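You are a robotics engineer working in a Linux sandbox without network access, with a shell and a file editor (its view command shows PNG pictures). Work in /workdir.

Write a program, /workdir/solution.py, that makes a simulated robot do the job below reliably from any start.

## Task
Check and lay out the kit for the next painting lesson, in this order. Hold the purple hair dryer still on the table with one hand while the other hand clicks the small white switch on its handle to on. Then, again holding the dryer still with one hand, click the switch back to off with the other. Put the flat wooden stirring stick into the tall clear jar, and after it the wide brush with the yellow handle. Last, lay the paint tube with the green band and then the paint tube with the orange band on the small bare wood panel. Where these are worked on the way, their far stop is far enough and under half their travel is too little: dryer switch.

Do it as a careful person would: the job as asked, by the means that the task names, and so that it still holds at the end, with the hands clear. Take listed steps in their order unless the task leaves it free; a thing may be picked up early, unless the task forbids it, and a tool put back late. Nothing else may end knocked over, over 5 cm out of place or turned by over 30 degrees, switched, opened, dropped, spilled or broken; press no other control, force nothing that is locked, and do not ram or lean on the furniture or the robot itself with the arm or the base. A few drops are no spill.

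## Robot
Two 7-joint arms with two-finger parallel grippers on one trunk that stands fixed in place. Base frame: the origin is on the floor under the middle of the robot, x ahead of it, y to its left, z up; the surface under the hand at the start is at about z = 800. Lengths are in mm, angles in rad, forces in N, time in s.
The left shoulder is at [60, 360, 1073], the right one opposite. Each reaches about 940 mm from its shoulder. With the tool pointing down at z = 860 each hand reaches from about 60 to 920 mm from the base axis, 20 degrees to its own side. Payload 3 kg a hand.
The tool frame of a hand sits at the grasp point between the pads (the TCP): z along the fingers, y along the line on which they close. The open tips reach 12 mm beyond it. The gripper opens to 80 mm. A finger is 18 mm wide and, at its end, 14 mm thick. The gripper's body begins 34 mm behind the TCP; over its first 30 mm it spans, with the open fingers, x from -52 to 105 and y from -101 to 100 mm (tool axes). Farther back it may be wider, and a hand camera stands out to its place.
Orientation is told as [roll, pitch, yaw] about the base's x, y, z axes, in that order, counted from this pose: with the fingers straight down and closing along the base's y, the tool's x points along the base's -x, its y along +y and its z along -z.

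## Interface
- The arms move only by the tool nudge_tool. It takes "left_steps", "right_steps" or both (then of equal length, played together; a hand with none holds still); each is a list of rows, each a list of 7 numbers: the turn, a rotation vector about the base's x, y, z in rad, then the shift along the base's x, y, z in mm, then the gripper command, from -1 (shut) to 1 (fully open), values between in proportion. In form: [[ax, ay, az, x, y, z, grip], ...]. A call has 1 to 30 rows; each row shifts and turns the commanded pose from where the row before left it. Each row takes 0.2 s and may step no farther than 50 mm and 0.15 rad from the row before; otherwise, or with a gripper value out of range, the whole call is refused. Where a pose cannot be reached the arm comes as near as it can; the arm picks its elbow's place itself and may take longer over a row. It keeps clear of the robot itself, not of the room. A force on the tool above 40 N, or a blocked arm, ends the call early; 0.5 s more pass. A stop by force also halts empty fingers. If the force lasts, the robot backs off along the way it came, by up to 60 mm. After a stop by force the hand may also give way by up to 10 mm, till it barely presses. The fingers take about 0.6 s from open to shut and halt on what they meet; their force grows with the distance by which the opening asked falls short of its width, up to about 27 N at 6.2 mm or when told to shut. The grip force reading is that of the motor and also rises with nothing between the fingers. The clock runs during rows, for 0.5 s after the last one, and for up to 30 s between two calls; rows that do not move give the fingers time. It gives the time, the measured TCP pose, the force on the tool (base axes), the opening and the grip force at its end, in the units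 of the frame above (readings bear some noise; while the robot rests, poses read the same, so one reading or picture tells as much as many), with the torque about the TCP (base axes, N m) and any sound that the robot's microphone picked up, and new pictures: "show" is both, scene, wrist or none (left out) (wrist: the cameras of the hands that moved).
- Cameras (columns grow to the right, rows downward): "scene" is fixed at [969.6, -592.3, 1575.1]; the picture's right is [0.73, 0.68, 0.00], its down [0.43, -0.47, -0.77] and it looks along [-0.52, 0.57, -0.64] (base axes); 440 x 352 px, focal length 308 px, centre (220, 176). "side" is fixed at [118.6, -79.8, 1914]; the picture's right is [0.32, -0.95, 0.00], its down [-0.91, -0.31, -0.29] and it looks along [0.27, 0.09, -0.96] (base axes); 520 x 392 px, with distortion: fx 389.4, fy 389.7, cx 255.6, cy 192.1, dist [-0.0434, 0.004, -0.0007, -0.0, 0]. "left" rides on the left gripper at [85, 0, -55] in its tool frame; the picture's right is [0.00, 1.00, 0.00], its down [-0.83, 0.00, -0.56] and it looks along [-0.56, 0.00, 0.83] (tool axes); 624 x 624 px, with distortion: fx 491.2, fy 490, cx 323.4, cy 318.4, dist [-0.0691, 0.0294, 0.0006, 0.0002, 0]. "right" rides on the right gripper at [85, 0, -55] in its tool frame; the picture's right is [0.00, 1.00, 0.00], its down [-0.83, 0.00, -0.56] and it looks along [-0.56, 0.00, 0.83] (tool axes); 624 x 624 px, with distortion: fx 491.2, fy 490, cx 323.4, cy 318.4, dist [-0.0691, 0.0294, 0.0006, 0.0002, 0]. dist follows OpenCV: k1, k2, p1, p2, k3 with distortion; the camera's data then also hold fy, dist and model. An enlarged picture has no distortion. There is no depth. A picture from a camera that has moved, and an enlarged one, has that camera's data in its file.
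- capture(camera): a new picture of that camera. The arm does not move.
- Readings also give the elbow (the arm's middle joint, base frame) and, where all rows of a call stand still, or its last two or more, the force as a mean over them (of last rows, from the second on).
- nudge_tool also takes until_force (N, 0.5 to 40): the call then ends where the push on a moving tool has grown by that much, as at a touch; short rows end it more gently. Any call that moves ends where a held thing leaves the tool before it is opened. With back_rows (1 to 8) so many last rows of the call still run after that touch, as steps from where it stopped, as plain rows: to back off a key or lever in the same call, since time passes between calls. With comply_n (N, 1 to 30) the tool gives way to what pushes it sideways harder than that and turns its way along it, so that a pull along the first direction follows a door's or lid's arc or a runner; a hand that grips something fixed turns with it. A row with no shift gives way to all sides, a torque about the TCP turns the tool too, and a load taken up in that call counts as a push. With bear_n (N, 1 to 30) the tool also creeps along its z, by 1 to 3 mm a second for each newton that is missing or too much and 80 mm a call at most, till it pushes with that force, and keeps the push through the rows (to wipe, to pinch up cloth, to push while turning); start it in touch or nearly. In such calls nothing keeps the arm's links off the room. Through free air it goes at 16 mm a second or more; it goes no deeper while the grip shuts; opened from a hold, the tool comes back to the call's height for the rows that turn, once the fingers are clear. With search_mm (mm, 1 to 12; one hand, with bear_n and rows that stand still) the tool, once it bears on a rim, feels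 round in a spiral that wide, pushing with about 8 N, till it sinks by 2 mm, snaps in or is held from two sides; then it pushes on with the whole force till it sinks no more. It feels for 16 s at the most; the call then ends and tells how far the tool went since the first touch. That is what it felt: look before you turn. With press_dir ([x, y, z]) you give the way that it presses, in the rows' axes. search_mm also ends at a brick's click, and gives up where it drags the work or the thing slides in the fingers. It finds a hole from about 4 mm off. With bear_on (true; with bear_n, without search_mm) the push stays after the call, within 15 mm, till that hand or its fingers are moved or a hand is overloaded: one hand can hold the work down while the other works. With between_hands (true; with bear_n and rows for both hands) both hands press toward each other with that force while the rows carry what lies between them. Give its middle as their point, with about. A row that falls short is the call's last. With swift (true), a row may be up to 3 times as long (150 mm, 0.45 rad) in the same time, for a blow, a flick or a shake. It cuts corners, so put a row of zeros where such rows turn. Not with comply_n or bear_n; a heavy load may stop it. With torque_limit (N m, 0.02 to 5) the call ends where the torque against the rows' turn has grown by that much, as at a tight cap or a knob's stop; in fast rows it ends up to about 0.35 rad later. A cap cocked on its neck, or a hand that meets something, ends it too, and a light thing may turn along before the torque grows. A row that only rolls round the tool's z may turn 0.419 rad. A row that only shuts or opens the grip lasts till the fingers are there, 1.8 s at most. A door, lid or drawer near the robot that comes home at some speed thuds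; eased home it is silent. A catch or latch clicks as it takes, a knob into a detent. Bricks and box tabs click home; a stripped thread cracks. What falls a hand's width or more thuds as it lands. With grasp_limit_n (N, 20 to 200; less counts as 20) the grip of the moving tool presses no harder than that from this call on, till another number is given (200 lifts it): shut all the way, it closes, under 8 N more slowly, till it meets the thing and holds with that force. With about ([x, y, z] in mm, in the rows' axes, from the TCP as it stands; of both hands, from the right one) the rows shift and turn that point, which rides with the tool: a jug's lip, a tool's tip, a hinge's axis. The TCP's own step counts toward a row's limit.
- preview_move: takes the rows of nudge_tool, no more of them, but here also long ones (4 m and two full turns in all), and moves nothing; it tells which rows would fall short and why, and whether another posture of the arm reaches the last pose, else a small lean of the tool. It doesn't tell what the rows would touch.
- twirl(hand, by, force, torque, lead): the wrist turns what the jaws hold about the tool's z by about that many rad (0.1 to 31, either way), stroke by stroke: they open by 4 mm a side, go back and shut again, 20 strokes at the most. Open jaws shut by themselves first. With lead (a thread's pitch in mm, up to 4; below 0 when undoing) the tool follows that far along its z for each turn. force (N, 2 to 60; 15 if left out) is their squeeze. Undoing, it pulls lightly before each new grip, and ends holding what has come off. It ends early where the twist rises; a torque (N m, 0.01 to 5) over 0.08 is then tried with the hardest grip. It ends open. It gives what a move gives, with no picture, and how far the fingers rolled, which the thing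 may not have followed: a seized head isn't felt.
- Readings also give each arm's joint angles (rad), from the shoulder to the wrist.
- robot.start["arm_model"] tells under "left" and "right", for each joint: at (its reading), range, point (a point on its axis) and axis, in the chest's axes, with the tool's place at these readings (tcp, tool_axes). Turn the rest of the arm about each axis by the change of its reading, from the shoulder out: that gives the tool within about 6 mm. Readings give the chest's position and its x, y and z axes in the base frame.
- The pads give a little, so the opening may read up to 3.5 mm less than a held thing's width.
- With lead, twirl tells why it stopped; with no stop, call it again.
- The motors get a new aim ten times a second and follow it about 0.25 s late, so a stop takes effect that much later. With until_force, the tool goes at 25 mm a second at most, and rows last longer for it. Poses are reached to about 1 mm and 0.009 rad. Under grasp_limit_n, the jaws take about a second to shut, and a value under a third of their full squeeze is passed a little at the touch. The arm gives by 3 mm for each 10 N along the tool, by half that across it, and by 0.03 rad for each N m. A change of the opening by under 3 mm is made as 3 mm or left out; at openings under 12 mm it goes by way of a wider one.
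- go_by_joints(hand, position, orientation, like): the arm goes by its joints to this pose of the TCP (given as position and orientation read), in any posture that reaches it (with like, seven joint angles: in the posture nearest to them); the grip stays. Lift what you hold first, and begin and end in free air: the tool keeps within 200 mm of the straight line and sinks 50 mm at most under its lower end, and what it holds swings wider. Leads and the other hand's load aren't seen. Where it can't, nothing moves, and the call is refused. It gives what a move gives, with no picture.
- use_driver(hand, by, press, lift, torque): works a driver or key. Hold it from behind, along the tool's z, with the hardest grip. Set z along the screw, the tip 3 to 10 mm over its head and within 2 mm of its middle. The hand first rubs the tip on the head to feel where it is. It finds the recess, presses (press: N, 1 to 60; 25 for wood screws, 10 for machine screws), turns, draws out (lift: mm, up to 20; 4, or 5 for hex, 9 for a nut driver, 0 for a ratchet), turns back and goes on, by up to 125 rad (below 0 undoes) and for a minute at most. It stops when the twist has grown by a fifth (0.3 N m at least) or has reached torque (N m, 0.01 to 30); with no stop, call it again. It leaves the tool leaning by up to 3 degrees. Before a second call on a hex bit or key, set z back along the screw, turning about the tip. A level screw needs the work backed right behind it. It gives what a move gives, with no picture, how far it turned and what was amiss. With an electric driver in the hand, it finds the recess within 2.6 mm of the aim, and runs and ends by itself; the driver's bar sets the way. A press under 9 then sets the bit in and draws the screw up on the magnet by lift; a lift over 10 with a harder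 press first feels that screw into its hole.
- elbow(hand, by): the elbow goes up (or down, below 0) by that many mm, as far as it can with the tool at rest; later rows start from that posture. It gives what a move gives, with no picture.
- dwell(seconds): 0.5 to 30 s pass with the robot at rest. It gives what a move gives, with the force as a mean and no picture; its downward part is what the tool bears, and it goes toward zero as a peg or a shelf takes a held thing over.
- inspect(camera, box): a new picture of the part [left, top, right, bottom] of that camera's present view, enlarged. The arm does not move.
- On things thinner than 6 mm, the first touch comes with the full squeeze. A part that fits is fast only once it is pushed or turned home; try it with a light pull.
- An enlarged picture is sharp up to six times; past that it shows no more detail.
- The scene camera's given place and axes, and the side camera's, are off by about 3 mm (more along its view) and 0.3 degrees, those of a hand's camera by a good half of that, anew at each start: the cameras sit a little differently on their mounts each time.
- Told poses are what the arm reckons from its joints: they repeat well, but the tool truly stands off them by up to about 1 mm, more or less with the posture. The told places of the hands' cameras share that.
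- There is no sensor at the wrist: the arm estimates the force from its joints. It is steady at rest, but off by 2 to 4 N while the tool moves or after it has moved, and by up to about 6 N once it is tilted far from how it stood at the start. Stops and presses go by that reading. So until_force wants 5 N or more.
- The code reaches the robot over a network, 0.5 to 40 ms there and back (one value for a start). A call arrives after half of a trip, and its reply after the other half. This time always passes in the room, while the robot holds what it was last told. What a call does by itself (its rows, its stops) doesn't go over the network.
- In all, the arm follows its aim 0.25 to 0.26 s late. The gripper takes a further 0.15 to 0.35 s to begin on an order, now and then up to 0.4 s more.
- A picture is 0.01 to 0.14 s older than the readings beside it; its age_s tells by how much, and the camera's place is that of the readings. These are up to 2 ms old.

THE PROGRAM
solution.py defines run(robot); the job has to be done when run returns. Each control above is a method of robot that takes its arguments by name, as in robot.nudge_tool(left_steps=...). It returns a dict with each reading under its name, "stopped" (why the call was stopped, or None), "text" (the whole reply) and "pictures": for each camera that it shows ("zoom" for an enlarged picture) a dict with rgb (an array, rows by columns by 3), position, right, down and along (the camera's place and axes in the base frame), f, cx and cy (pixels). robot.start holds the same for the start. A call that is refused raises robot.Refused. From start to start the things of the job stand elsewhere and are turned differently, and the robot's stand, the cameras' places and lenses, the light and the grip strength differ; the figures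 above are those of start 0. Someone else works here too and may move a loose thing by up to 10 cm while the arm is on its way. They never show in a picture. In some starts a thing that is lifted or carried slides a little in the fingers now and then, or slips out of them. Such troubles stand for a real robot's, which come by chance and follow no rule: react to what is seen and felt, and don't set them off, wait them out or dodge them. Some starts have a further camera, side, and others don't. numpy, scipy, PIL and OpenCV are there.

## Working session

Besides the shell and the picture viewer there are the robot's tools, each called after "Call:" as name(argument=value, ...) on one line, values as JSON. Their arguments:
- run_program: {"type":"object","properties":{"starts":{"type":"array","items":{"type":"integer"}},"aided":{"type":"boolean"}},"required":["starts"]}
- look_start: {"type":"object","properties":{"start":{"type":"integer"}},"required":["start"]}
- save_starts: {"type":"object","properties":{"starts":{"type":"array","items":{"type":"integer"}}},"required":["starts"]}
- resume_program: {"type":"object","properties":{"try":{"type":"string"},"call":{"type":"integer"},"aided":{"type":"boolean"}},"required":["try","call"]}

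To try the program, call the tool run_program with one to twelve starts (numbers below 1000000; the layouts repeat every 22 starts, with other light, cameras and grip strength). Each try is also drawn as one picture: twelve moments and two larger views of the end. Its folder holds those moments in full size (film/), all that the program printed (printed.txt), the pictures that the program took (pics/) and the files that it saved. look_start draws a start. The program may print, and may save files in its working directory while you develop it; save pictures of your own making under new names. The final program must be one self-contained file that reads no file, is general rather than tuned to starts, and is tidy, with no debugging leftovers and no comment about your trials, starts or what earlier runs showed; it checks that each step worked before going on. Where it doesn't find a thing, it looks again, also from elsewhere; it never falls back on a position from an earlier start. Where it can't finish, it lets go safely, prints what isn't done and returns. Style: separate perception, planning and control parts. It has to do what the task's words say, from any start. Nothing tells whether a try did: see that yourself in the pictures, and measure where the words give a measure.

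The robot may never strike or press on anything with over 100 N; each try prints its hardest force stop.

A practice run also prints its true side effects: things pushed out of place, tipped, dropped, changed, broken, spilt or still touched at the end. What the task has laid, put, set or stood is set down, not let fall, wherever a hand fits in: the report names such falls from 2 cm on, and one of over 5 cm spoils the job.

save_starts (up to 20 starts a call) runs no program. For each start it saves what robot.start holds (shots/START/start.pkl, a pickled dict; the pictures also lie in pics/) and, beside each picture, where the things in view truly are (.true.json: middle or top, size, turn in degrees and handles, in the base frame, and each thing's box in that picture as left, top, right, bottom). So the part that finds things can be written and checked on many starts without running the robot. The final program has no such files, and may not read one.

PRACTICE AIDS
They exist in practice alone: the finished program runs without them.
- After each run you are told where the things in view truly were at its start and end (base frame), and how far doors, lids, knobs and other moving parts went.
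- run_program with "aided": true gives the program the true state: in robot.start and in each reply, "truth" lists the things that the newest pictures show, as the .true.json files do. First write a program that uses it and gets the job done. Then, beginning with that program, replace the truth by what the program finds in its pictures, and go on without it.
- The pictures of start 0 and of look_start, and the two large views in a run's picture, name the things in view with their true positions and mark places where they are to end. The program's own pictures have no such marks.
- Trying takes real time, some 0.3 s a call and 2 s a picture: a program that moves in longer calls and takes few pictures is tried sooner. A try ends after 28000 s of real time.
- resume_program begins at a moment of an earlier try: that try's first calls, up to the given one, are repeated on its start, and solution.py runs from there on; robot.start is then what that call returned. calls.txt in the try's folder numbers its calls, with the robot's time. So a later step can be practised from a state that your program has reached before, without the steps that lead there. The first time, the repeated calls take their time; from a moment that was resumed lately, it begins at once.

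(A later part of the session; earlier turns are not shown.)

View /workdir/dev/side0.png

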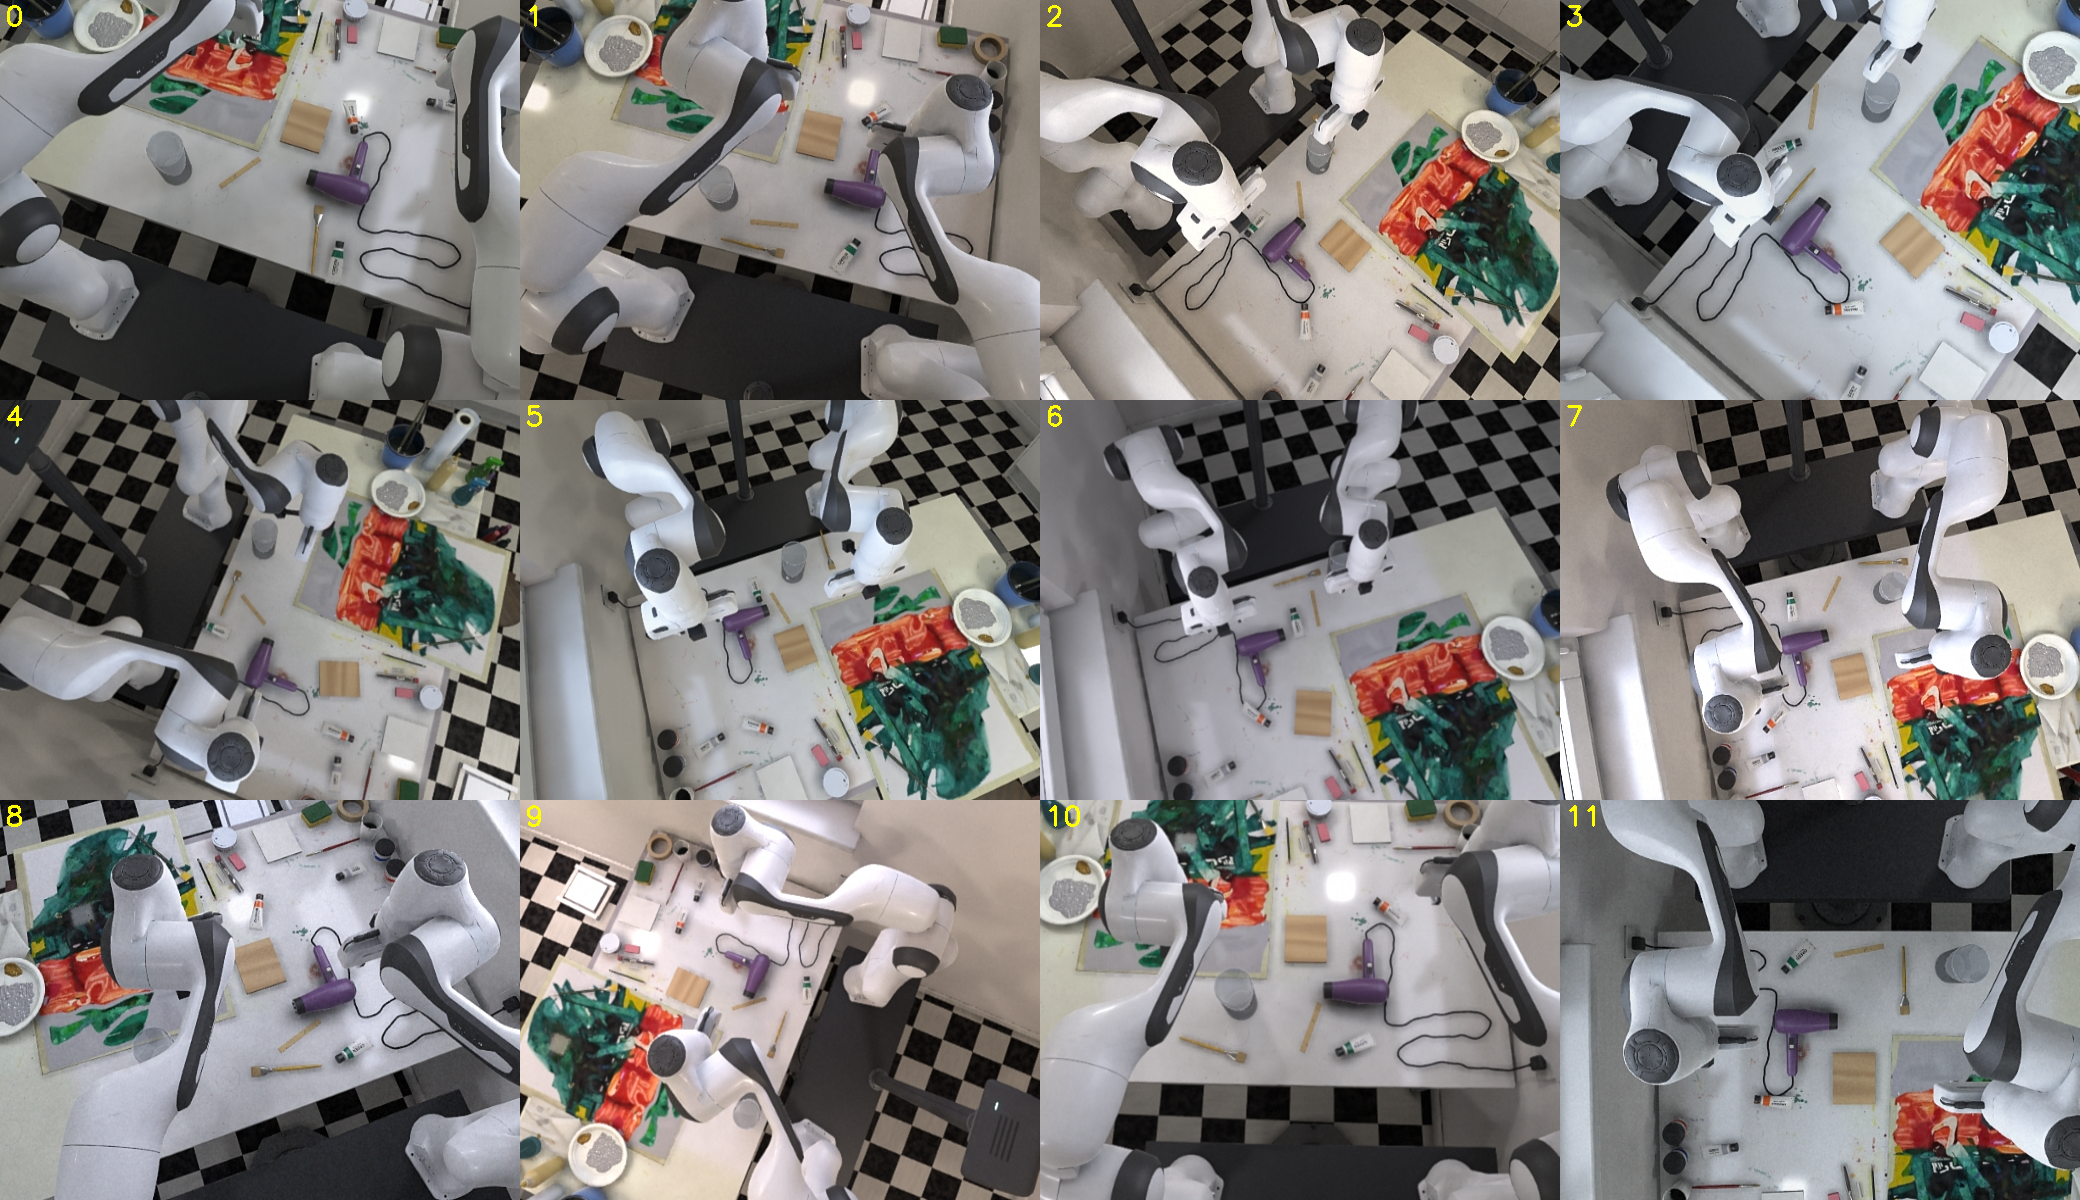

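View /workdir/dev/side1.png

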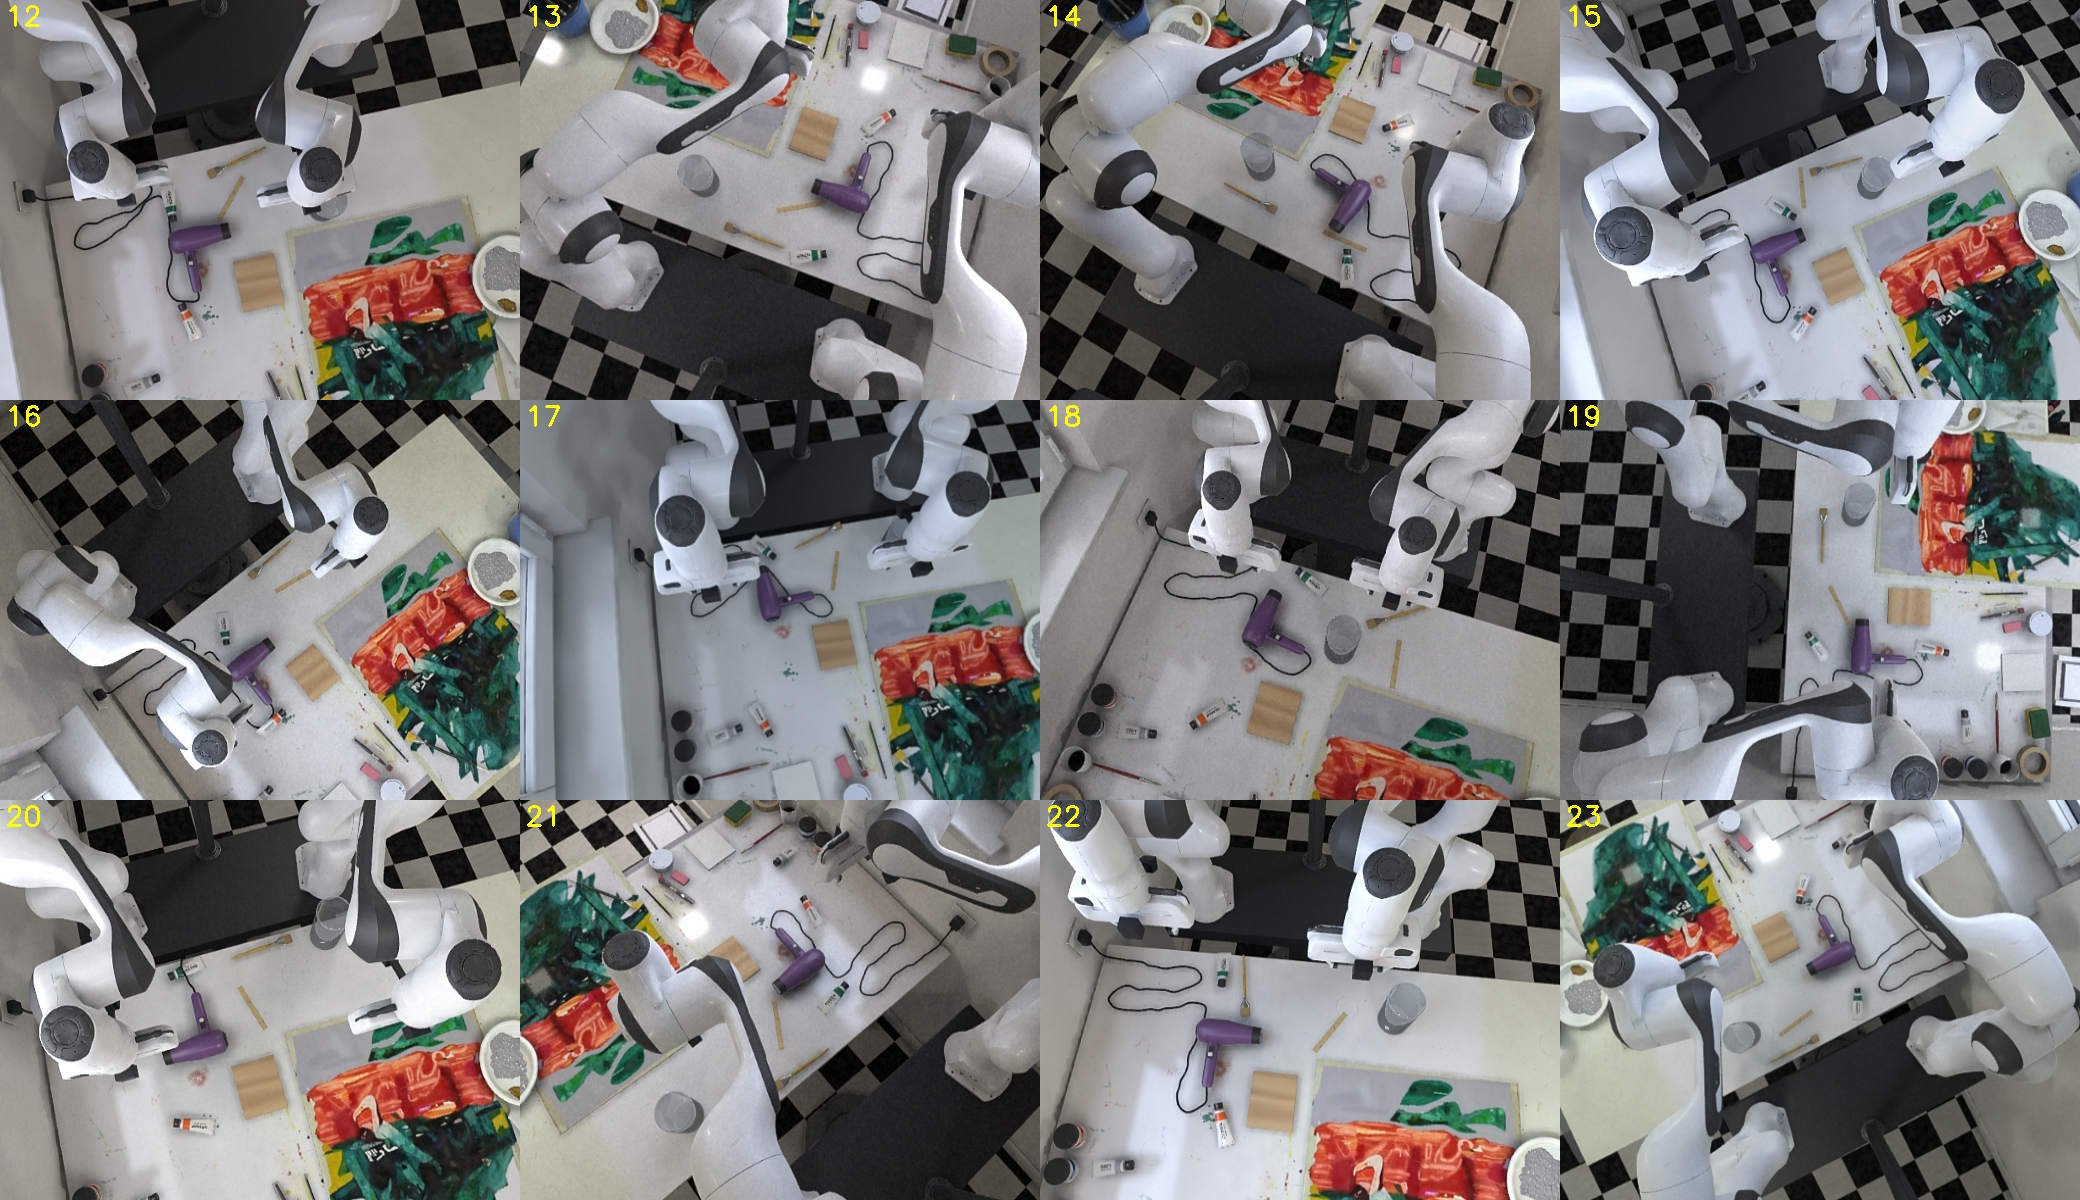

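View /workdir/dev/scene0.png

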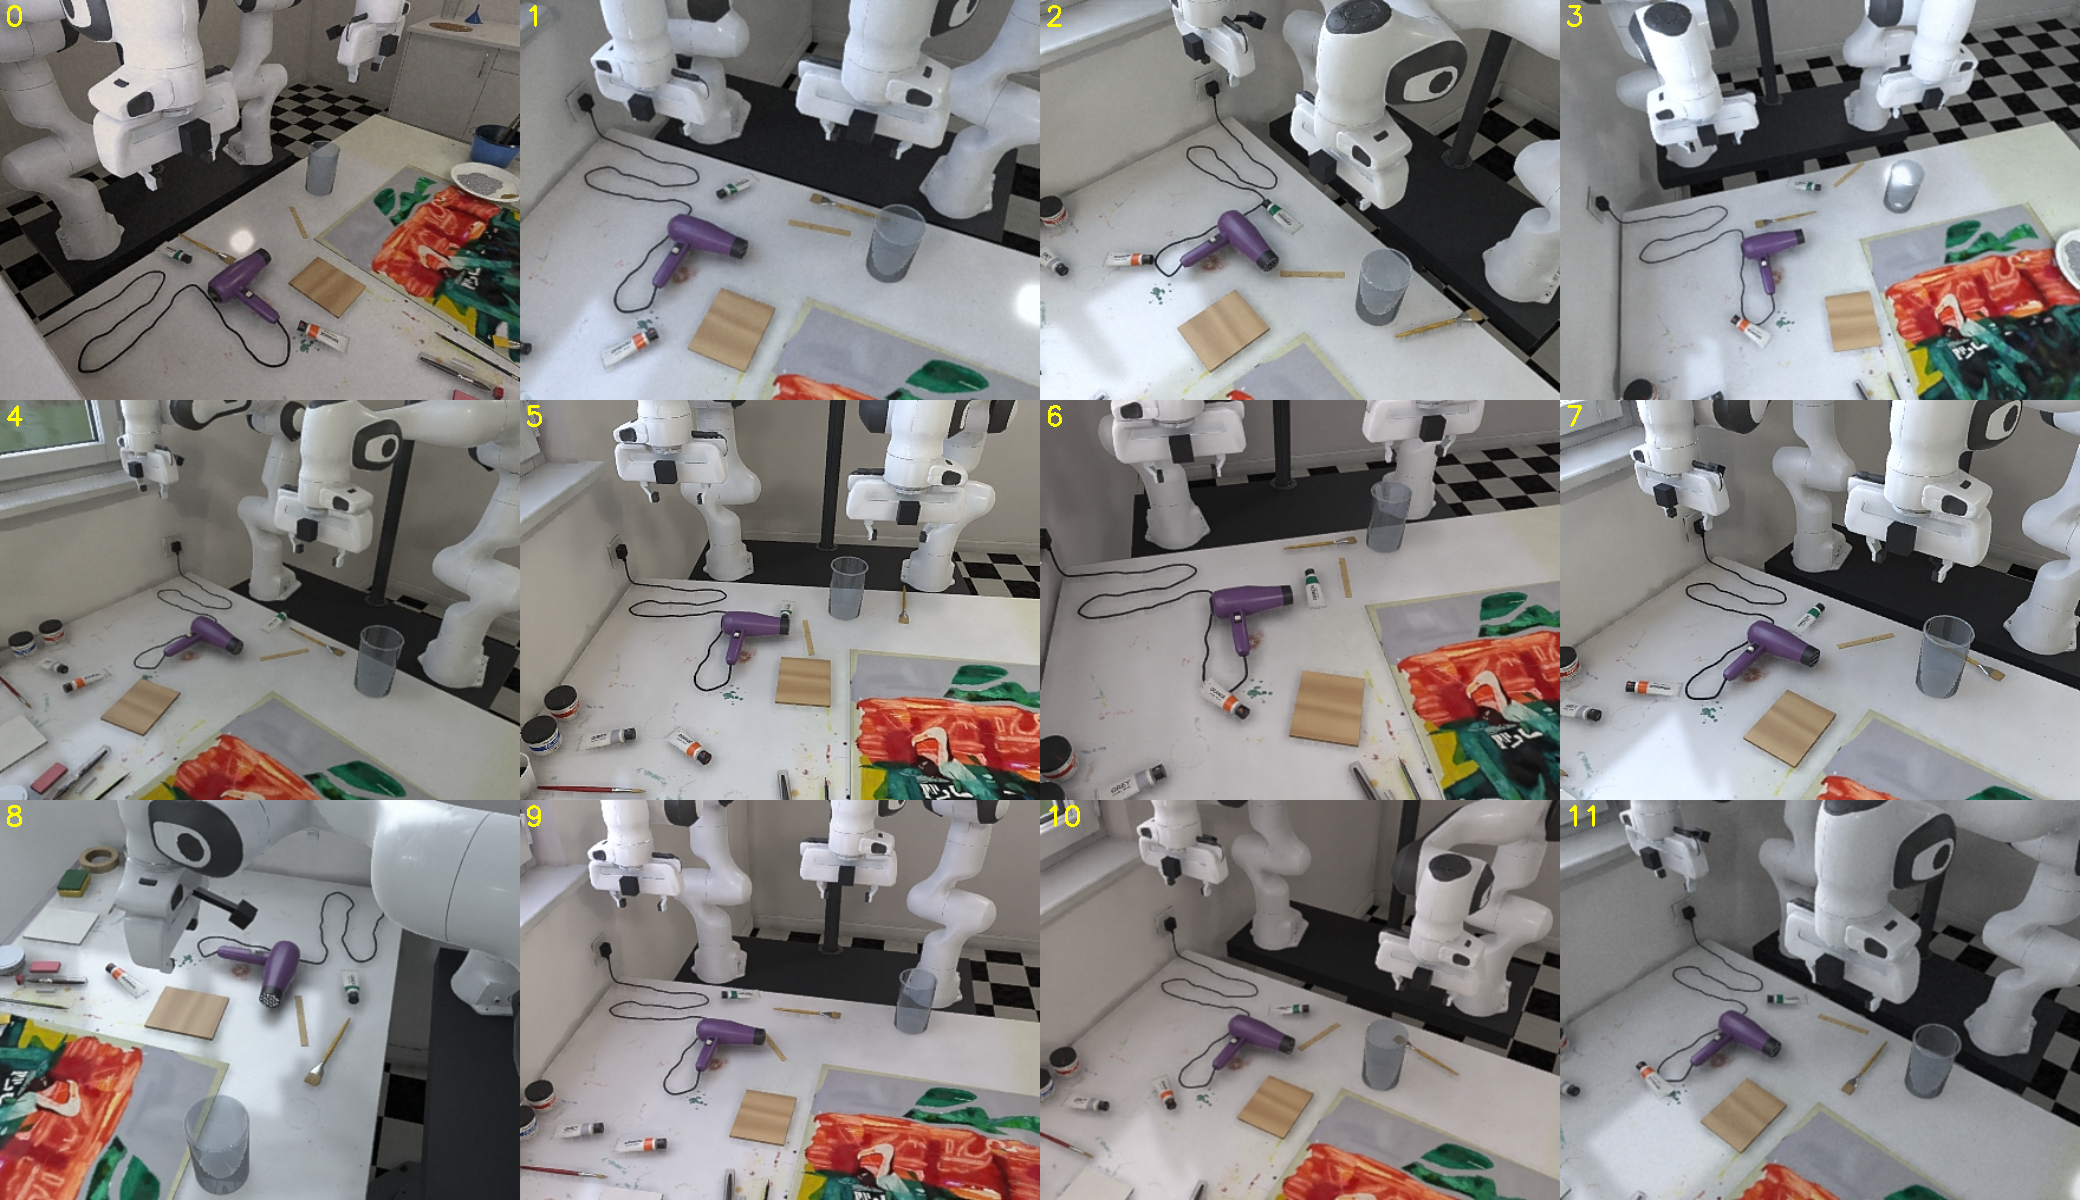

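```bash
cd /workdir; cat > dev/base.py <<'E'
import numpy as np, time
from scipy.spatial.transform import Rotation as Rot
R0=np.diag([-1.,1.,-1.])
def ori2R(o): return Rot.from_euler('xyz',o).as_matrix()@R0
def R2ori(R): return Rot.from_matrix(R@R0.T).as_euler('xyz')
class B:
    def __init__(s,robot):
        s.r=robot; s.last=robot.start; s.truth={}
        s.upd(robot.start)
        s.cmd={h:s.pose(h) for h in('left','right')}
        s.grip={'left':1.,'right':1.}
    def upd(s,r):
        if 'left_position' in r: s.last=r
        for t in r.get('truth',[]) or []:
            s.truth[t['name']]=t
        return r
    def pose(s,h): return np.array(s.last[h+'_position']),ori2R(s.last[h+'_orientation'])
    def move(s,h,p,R=None,step=45,grip=None,**kw):
        p0,Ra=s.pose(h)
        if R is None: R=Ra
        if grip is not None: s.grip[h]=grip
        w=Rot.from_matrix(R@Ra.T).as_rotvec(); d=np.array(p)-p0
        n=int(max(1,np.ceil(np.linalg.norm(d)/step),np.ceil(np.linalg.norm(w)/.14)))
        rows=[list(w/n)+list(d/n)+[s.grip[h]]]*n
        while rows:
            r=s.upd(s.r.nudge_tool(**{h+'_steps':rows[:30]},**kw)); rows=rows[30:]
            if r['stopped']: break
        return r
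E
cat dev/base.py > solution.py; cat >> solution.py <<'E'
def run(robot):
    b=B(robot)
    print(robot.start.keys()); print(robot.start.get('truth'))
    t=time.time()
    def look(h,name,yaw=0,dist=230,tilt=0.6,z=None):
        c=np.array(b.truth[name]['centre'])
        R=Rot.from_euler('z',yaw).as_matrix()@Rot.from_euler('y',tilt).as_matrix()@R0
        along=R@np.array([-.56,0,.83]); cam=c-along*dist
        p=cam-R@np.array([85,0,-55.])
        p0,_=b.pose(h)
        b.move(h,[p0[0],p0[1],max(p0[2],1100)])
        b.move(h,[p[0],p[1],max(p[2],1100)],R)
        r=b.move(h,p,R,show='wrist')
        print(name,time.time()-t,p,r['text'],list(r.keys()))
    look('right','dryer switch',dist=250)
    r=robot.inspect(camera='right',box=[220,220,420,420]); print(r['text'],{k:(v if k!='rgb' else v.shape) for k,v in r['pictures']['zoom'].items()})
    look('right','dryer switch',dist=220,tilt=0,yaw=1.57)
    look('right','orange paint tube',dist=220,tilt=0.3)
    look('right','green paint tube',dist=220)
    look('right','yellow gesso brush',dist=260)
    b.move('right',[450,-350,1200],R0)
    look('left','stirring stick',dist=260)
    look('left','clear water jar',dist=330)
    look('left','clear water jar',dist=330,tilt=0)
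    r=robot.capture(camera='scene'); print(r.keys(),r['text'])
    r=robot.inspect(camera='scene',box=[240,0,440,200]); print(r['text'],{k:(v if k!='rgb' else v.shape) for k,v in r['pictures']['zoom'].items()})
    r=robot.preview_move(left_steps=[[0,0,0,0,-600,0,1]]); print(r)
    r=robot.preview_move(left_steps=[[0,0,0,100,0,0,1],[0,0,3.0,0,0,0,1]]); print(r)
    print(time.time()-t)
E
```

```text
(no output)
```

Call:
run_program(starts=[0], aided=true)

```text
start 0: the program ran to its end; ended at 38 s after 30 calls; force stops 0; side effects: none; picture: runs/003_start0/film.png
truly, at the start (base frame, mm): hair dryer middle [590.0, -194.0, 835.0], turned 90.0 degrees; dryer switch middle [599.0, -232.0, 855.0], slid to 0.0 (shut 0.0, open 13.0); stirring stick middle [490.0, 97.0, 801.0], turned 146.0 degrees; clear water jar middle [434.0, 282.0, 885.0], turned 23.0 degrees; yellow gesso brush middle [369.0, -176.0, 805.0], turned 10.0 degrees; green paint tube middle [324.0, -250.0, 809.0], turned 7.0 degrees; bare wood panel middle [700.0, -50.0, 804.0], turned 90.0 degrees; orange paint tube middle [777.0, -177.0, 810.0], turned -159.0 degrees
truly, at the end (base frame, mm): hair dryer middle [590.0, -194.0, 835.0], turned 90.0 degrees; dryer switch middle [599.0, -232.0, 855.0], slid to 0.0 (shut 0.0, open 13.0); stirring stick middle [490.0, 97.0, 801.0], turned 146.0 degrees; clear water jar middle [434.0, 282.0, 885.0], turned 23.0 degrees; yellow gesso brush middle [369.0, -176.0, 805.0], turned 10.0 degrees; green paint tube middle [324.0, -250.0, 809.0], turned 7.0 degrees; bare wood panel middle [700.0, -50.0, 804.0], turned 90.0 degrees; orange paint tube middle [777.0, -177.0, 810.0], turned -159.0 degrees; hair dryer cord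 middle [465.0, -416.0, 807.0]
truly, parts that move: dryer switch slides from 0 (shut) to 13 (open) mm: 0 at the start, 0 to 0 on the way, 0 at the end
'tilt': 0, 'foot_top_z': [800.0, 970.0]}, {'name': 'yellow gesso brush', 'centre': [369.0, -176.0, 805.0], 'size': [200.0, 28.0, 10.0], 'yaw': 10.0, 'tilt': 1, 'foot_top_z': [799.0, 811.0]}, {'name': 'green paint tube', 'centre': [324.0, -250.0, 809.0], 'size': [118.0, 43.0, 27.0], 'yaw': 7.0, 'tilt': 8, 'foot_top_z': [787.0, 831.0]}, {'name': 'bare wood panel', 'centre': [700.0, -50.0, 804.0], 'size': [127.0, 152.0, 9.0], 'yaw': 90.0, 'tilt': 0, 'foot_top_z': [800.0, 809.0]}, {'name': 'orange paint tube', 'centre': [777.0, -177.0, 810.0], 'size': [118.0, 43.0, 27.0], 'yaw': -159.0, 'tilt': 7, 'foot_top_z': [789.0, 830.0]}, {'name': 'hair dryer cord', 'centre': [465.0, -416.0, 807.0], 'corners': [[318.0, -624.0, 804.0], [320.0, -638.0, 850.0], [754.0, -281.0, 803.0], [703.0, -231.0, 822.0]], 'top_z': 900.0}], 'pictures': {}}
{'stopped': None, 'text': 'left hand would fall short: row 2 (row 2: joint 2, 7 at its end (1 is at the shoulder); short by 1.0 mm and 0.087 rad; another posture of the arm reaches the last pose)', 'left hand would fall short': 'row 2 (row 2: joint 2, 7 at its end (1 is at the shoulder); short by 1.0 mm and 0.087 rad; another posture of the arm reaches the last pose)', 'truth': [{'name': 'hair dryer', 'centre': [590.0, -194.0, 835.0], 'size': [184.0, 190.0, 71.0], 'yaw': 90.0, 'tilt': 0, 'foot_top_z': [800.0, 871.0], 'handles': [[640.0, -232.0, 835.0]]}, {'name': 'stirring stick', 'centre': [490.0, 97.0, 801.0], 'size': [150.0, 16.0, 3.0], 'yaw': 146.0, 'tilt': 0, 'foot_top_z': [800.0, 803.0]}, {'name': 'clear water jar', 'centre': [434.0, 282.0, 885.0], 'size': [98.0, 96.0, 170.0], 'yaw': 23.0, 'tilt':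 0, 'foot_top_z': [800.0, 970.0]}, {'name': 'yellow gesso brush', 'centre': [369.0, -176.0, 805.0], 'size': [200.0, 28.0, 10.0], 'yaw': 10.0, 'tilt': 1, 'foot_top_z': [799.0, 811.0]}, {'name': 'green paint tube', 'centre': [324.0, -250.0, 809.0], 'size': [118.0, 43.0, 27.0], 'yaw': 7.0, 'tilt': 8, 'foot_top_z': [787.0, 831.0]}, {'name': 'bare wood panel', 'centre': [700.0, -50.0, 804.0], 'size': [127.0, 152.0, 9.0], 'yaw': 90.0, 'tilt': 0, 'foot_top_z': [800.0, 809.0]}, {'name': 'orange paint tube', 'centre': [777.0, -177.0, 810.0], 'size': [118.0, 43.0, 27.0], 'yaw': -159.0, 'tilt': 7, 'foot_top_z': [789.0, 830.0]}, {'name': 'hair dryer cord', 'centre': [465.0, -416.0, 807.0], 'corners': [[318.0, -624.0, 804.0], [320.0, -638.0, 850.0], [754.0, -281.0, 803.0], [703.0, -231.0, 822.0]], 'top_z': 900.0}], 'pictures': {}}
43.373522996902466
```

```bash
cd /workdir; ls -R runs/003_start0; cat runs/003_start0/calls.txt | cut -c1-200; cut -c1-900 runs/003_start0/printed.txt | sed -n 1,45p; grep -n "focal\|zoom\|'f'" runs/003_start0/printed.txt | cut -c1-600; tail -3 runs/003_start0/printed.txt | cut -c1-500
```

```text
runs/003_start0:
calls.txt
film
film.png
pics
printed.txt
solution.py

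runs/003_start0/film:
00_0s.png
01_5s.png
02_5s.png
03_10s.png
04_16s.png
05_21s.png
06_21s.png
07_28s.png
08_34s.png
09_38s.png
10_38s.png
11_38s.png

runs/003_start0/pics:
000_left.json
000_left.png
000_right.json
000_right.png
000_scene.json
000_scene.png
000_side.json
000_side.png
003_right.json
003_right.png
004_zoom.json
004_zoom.png
008_right.json
008_right.png
012_right.json
012_right.png
016_right.json
016_right.png
020_right.json
020_right.png
025_left.json
025_left.png
029_left.json
029_left.png
032_left.json
032_left.png
033_scene.json
033_scene.png
034_zoom.json
034_zoom.png
1 1.3 s nudge_tool
2 3.1 s nudge_tool
3 4.1 s nudge_tool
4 4.1 s inspect
5 5.1 s nudge_tool
6 8.0 s nudge_tool
7 9.3 s nudge_tool
8 10.4 s nudge_tool
9 13.4 s nudge_tool
10 14.9 s nudge_tool
11 15.7 s nudge_tool
12 19.4 s nudge_tool
13 20.7 s nudge_tool
14 22.1 s nudge_tool
15 23.8 s nudge_tool
16 24.9 s nudge_tool
17 27.6 s nudge_tool
18 28.3 s nudge_tool
19 30.0 s nudge_tool
20 31.1 s nudge_tool
21 32.3 s nudge_tool
22 33.8 s nudge_tool
23 34.5 s nudge_tool
24 35.3 s nudge_tool
25 36.8 s nudge_tool
26 37.5 s nudge_tool
27 37.6 s capture
28 37.6 s inspect
29 37.6 s preview_move
30 37.6 s preview_move
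dict_keys(['stopped', 'text', 'time_s', 'left_position', 'left_orientation', 'left_ft_force', 'left_moment', 'left_gripper_width', 'left_grip_force', 'left_joint angles', 'left_elbow', 'right_position', 'right_orientation', 'right_ft_force', 'right_moment', 'right_gripper_width', 'right_grip_force', 'right_joint angles', 'right_elbow', 'chest position', 'chest axes', 'truth', 'pictures', 'arm_model'])
[{'name': 'hair dryer', 'centre': [590.0, -194.0, 835.0], 'size': [184.0, 190.0, 71.0], 'yaw': 90.0, 'tilt': 0, 'foot_top_z': [800.0, 871.0], 'handles': [[640.0, -232.0, 835.0]]}, {'name': 'dryer switch', 'centre': [599.0, -232.0, 855.0], 'moves': 'slides', 'axis': [-1.0, 0.0, 0.0], 'now': 0.0, 'shut_open': [0.0, 13.0]}, {'name': 'stirring stick', 'centre': [490.0, 97.0, 801.0], 'size': [150.0, 16.0, 3.0], 'yaw': 146.0, 'tilt': 0, 'foot_top_z': [800.0, 803.0]}, {'name': 'clear water jar', 'centre': [434.0, 282.0, 885.0], 'size': [98.0, 96.0, 170.0], 'yaw': 23.0, 'tilt': 0, 'foot_top_z': [800.0, 970.0]}, {'name': 'yellow gesso brush', 'centre': [369.0, -176.0, 805.0], 'size': [200.0, 28.0, 10.0], 'yaw': 10.0, 'tilt': 1, 'foot_top_z': [799.0, 811.0]}, {'name': 'green paint tube', 'centre': [324.0, -250.0, 809.0], 'size': [118.0, 43.0, 27.0], 'yaw': 7.0, 'tilt': 8, 'foot_top_z': [787.0, 831
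dryer switch 4.333070755004883 [ 639.71451837 -232.         1011.91901731] time_s: 4.1
left_position: [579.4, 166.5, 1289.3]
left_orientation: [0.0, 0.0, -0.004]
left_ft_force: [-1.0, -0.3, -0.7]
left_moment: [0.17, -0.02, -0.19]
left_gripper_width: 79.9
left_grip_force: 0.1
left_joint angles: [0.272, 0.023, 0.086, 1.478, -0.002, 1.642, 0.354]
left_elbow: [144.1, 329.1, 1387.1]
right_position: [640.3, -231.9, 1013.0]
right_orientation: [-0.004, 0.606, -0.003]
right_ft_force: [0.5, -0.2, -0.4]
right_moment: [0.04, -0.08, -0.03]
right_gripper_width: 79.9
right_grip_force: 0.0
right_joint angles: [0.145, 0.607, 0.047, 1.312, 0.082, 1.819, 0.188]
right_elbow: [305.0, -320.2, 1286.1]
right joints allow a turn about the tool's z of: [2.094, -4.363]
chest position: [-0.2, 0.1, 1073.1]
chest axes: [[1.0, 0.0, 0.0001], [0.0, 1.0, 0.0], [-0.0001, 0.0, 1.0]] ['stopped', 'text', 'time_s', 'left_position', 'left_orientation', 'left_ft_force', 'left_moment', 'left_gripper_width', 'left_grip_force', 'left_joint angles', 'left_elbow', 'right_position', 'right_orientation', 'right_ft_force', 'right_moment', 'right_gripper_width', 'right_grip_force', 'right_joint angles', 'right_elbow', "right joints allow a turn about the tool's z of", 'chest position', 'chest axes', 'truth', 'pictures']
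3.09 times; it has an f, cx and cy of its own {'position': array([ 600.7, -231.7, 1106.7]), 'right': array([ 1.0e-04,  1.0e+00, -1.6e-03]), 'down': array([ 1.0e+00, -1.0e-04, -6.5e-03]), 'along': array([-0.0065, -0.0016, -1.    ]), 'f': 1520.0, 'cx': 322.6, 'cy': 307.1, 'age_s': 0.048, 'rgb': (624, 624, 3)}
dryer switch 10.398150444030762 [ 598.96958032 -270.19998789  982.6       ] time_s: 9.3
left_position: [579.5, 166.6, 1289.3]
left_orientation: [0.0, 0.0, -0.002]
left_ft_force: [-0.4, -1.8, -1.2]
left_moment: [0.18, 0.22, -0.11]
left_gripper_width: 79.9
left_grip_force: 0.0
left_joint angles: [0.272, 0.021, 0.086, 1.478, -0.002, 1.641, 0.354]
left_elbow: [144.1, 329.1, 1387.1]
right_position: [598.6, -270.0, 982.1]
right_orientation: [0.004, 0.0, 1.573]
right_ft_force: [-0.8, 0.4, -1.0]
right_moment: [-0.03, -0.31, 0.19]
right_gripper_width: 79.9
right_grip_force: 0.0
right_joint angles: [0.019, 0.105, 0.148, 2.182, -0.019, 0.86, -1.393]
right_elbow: [173.9, -346.1, 1379.0]
right joints allow a turn about the tool's z of: [3.491, -2.269]
chest position: [-0.1, 0.1, 1073.1]
chest axes: [[1.0, 0.0, 0.0], [0.0, 1.0, 0.0], [0.0, 0.0, 1.0]] ['stopped', 'text', 'time_s', 'left_position', 'left_orientation', 'left_ft_force', 'left_moment', 'left_gripper_width', 'left_grip_force', 'left_joint angles', 'left_elbow', 'right_position', 'right_orientation', 'right_ft_force', 'right_moment', 'right_gripper_width', 'right_grip_force', 'right_joint angles', 'right_elbow', "right joints allow a turn about the tool's z of", 'chest position', 'chest axes', 'truth', 'pictures']
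orange paint tube 16.71379542350769 [ 778.21452449 -177.          943.18980791] time_s: 14.9
left_position: [579.4, 166.7, 1289.3]
23:3.09 times; it has an f, cx and cy of its own {'position': array([ 600.7, -231.7, 1106.7]), 'right': array([ 1.0e-04,  1.0e+00, -1.6e-03]), 'down': array([ 1.0e+00, -1.0e-04, -6.5e-03]), 'along': array([-0.0065, -0.0016, -1.    ]), 'f': 1520.0, 'cx': 322.6, 'cy': 307.1, 'age_s': 0.048, 'rgb': (624, 624, 3)}
166:1.76 times; it has an f, cx and cy of its own {'position': array([ 969.6, -592.3, 1575.1]), 'right': array([0.7337, 0.6794, 0.    ]), 'down': array([ 0.4329, -0.4675, -0.7708]), 'along': array([-0.5237,  0.5656, -0.6371]), 'f': 542.8, 'cx': 52.8, 'cy': 309.8, 'age_s': 0.044, 'rgb': (352, 440, 3)}
{'stopped': None, 'text': 'left hand would fall short: row 1 (row 1: the arm would meet the other arm; short by 122.0 mm and 0.0 rad; no clear posture reaches the last pose from here; it does with the tool turned by [0.0, -0.262, 0.0] rad about the base axes)', 'left hand would fall short': 'row 1 (row 1: the arm would meet the other arm; short by 122.0 mm and 0.0 rad; no clear posture reaches the last pose from here; it does with the tool turned by [0.0, -0.262, 0.0] rad about the base axes)', 
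{'stopped': None, 'text': 'left hand would fall short: row 2 (row 2: joint 2, 7 at its end (1 is at the shoulder); short by 1.0 mm and 0.087 rad; another posture of the arm reaches the last pose)', 'left hand would fall short': 'row 2 (row 2: joint 2, 7 at its end (1 is at the shoulder); short by 1.0 mm and 0.087 rad; another posture of the arm reaches the last pose)', 'truth': [{'name': 'hair dryer', 'centre': [590.0, -194.0, 835.0], 'size': [184.0, 190.0, 71.0], 'yaw': 90.0, 'tilt': 0, 'foot_t
43.373522996902466
```

View /workdir/runs/003_start0/film.png

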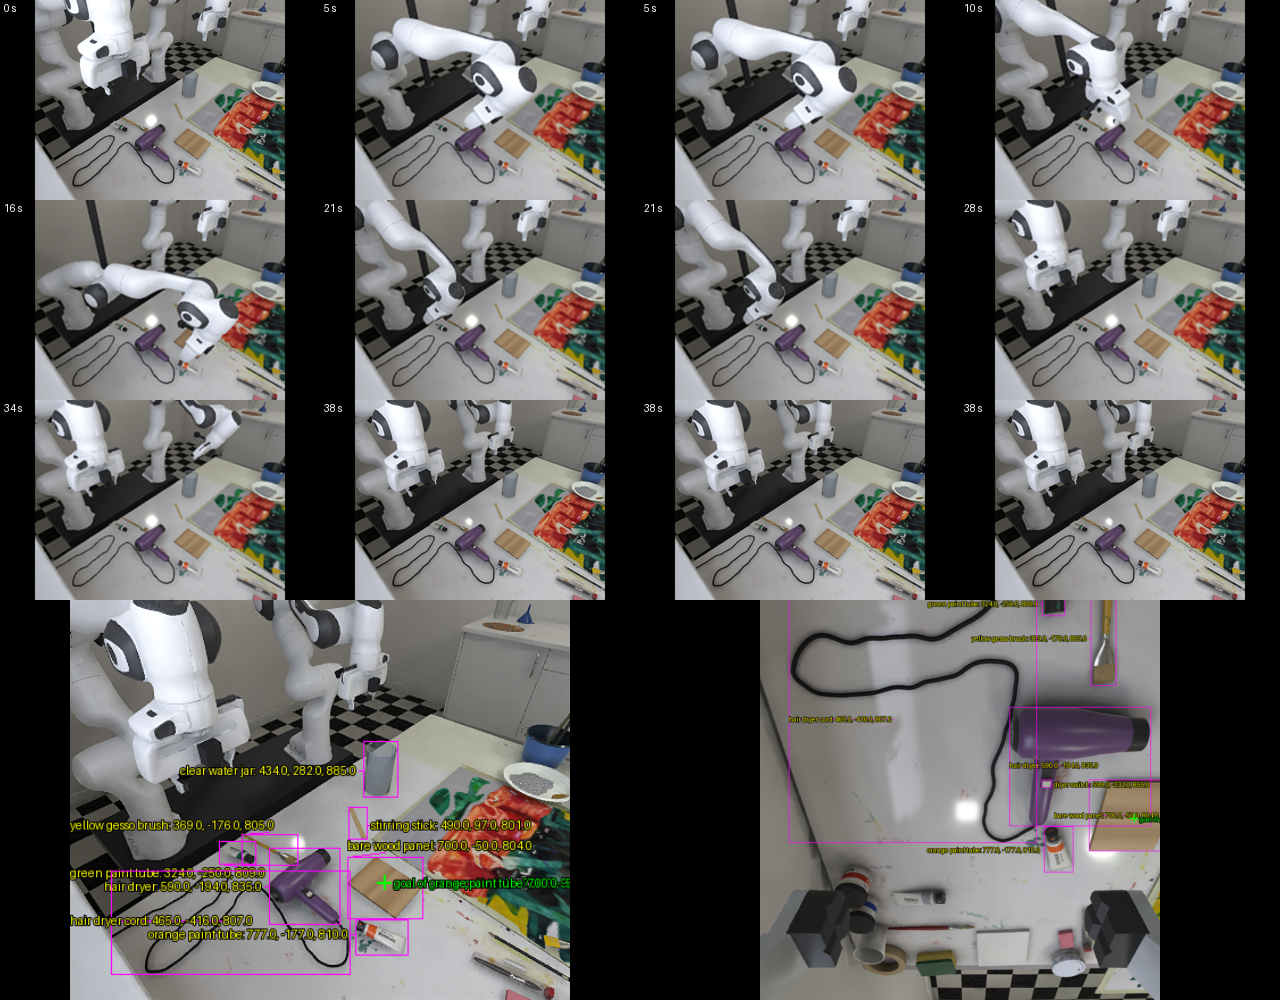

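```bash
cd /workdir; cat > dev/mont.py <<'E'
import sys,cv2,numpy as np,glob,os
def mont(files,out,nc=3,size=624):
    ims=[]
    for f in files:
        im=cv2.imread(f); h,w=im.shape[:2]; k=size/max(h,w)
        im=cv2.resize(im,(int(w*k),int(h*k)),interpolation=cv2.INTER_AREA if k<1 else cv2.INTER_CUBIC)
        c=np.zeros((size,size,3),np.uint8); c[:im.shape[0],:im.shape[1]]=im
        cv2.putText(c,'/'.join(f.split('/')[-3::2]),(4,16),0,0.5,(0,0,255),1)
        ims.append(c)
    while len(ims)%nc: ims.append(np.zeros_like(ims[0]))
    cv2.imwrite(out,np.vstack([np.hstack(ims[i:i+nc]) for i in range(0,len(ims),nc)]))
if __name__=='__main__':
    mont(sys.argv[4:],sys.argv[1],int(sys.argv[2]),int(sys.argv[3]))
E
P=runs/003_start0/pics; python3 dev/mont.py dev/m.png 3 624 $P/003_right.png $P/004_zoom.png $P/008_right.png $P/012_right.png $P/016_right.png $P/020_right.png $P/025_left.png $P/029_left.png $P/032_left.png
```

```text
(no output)
```

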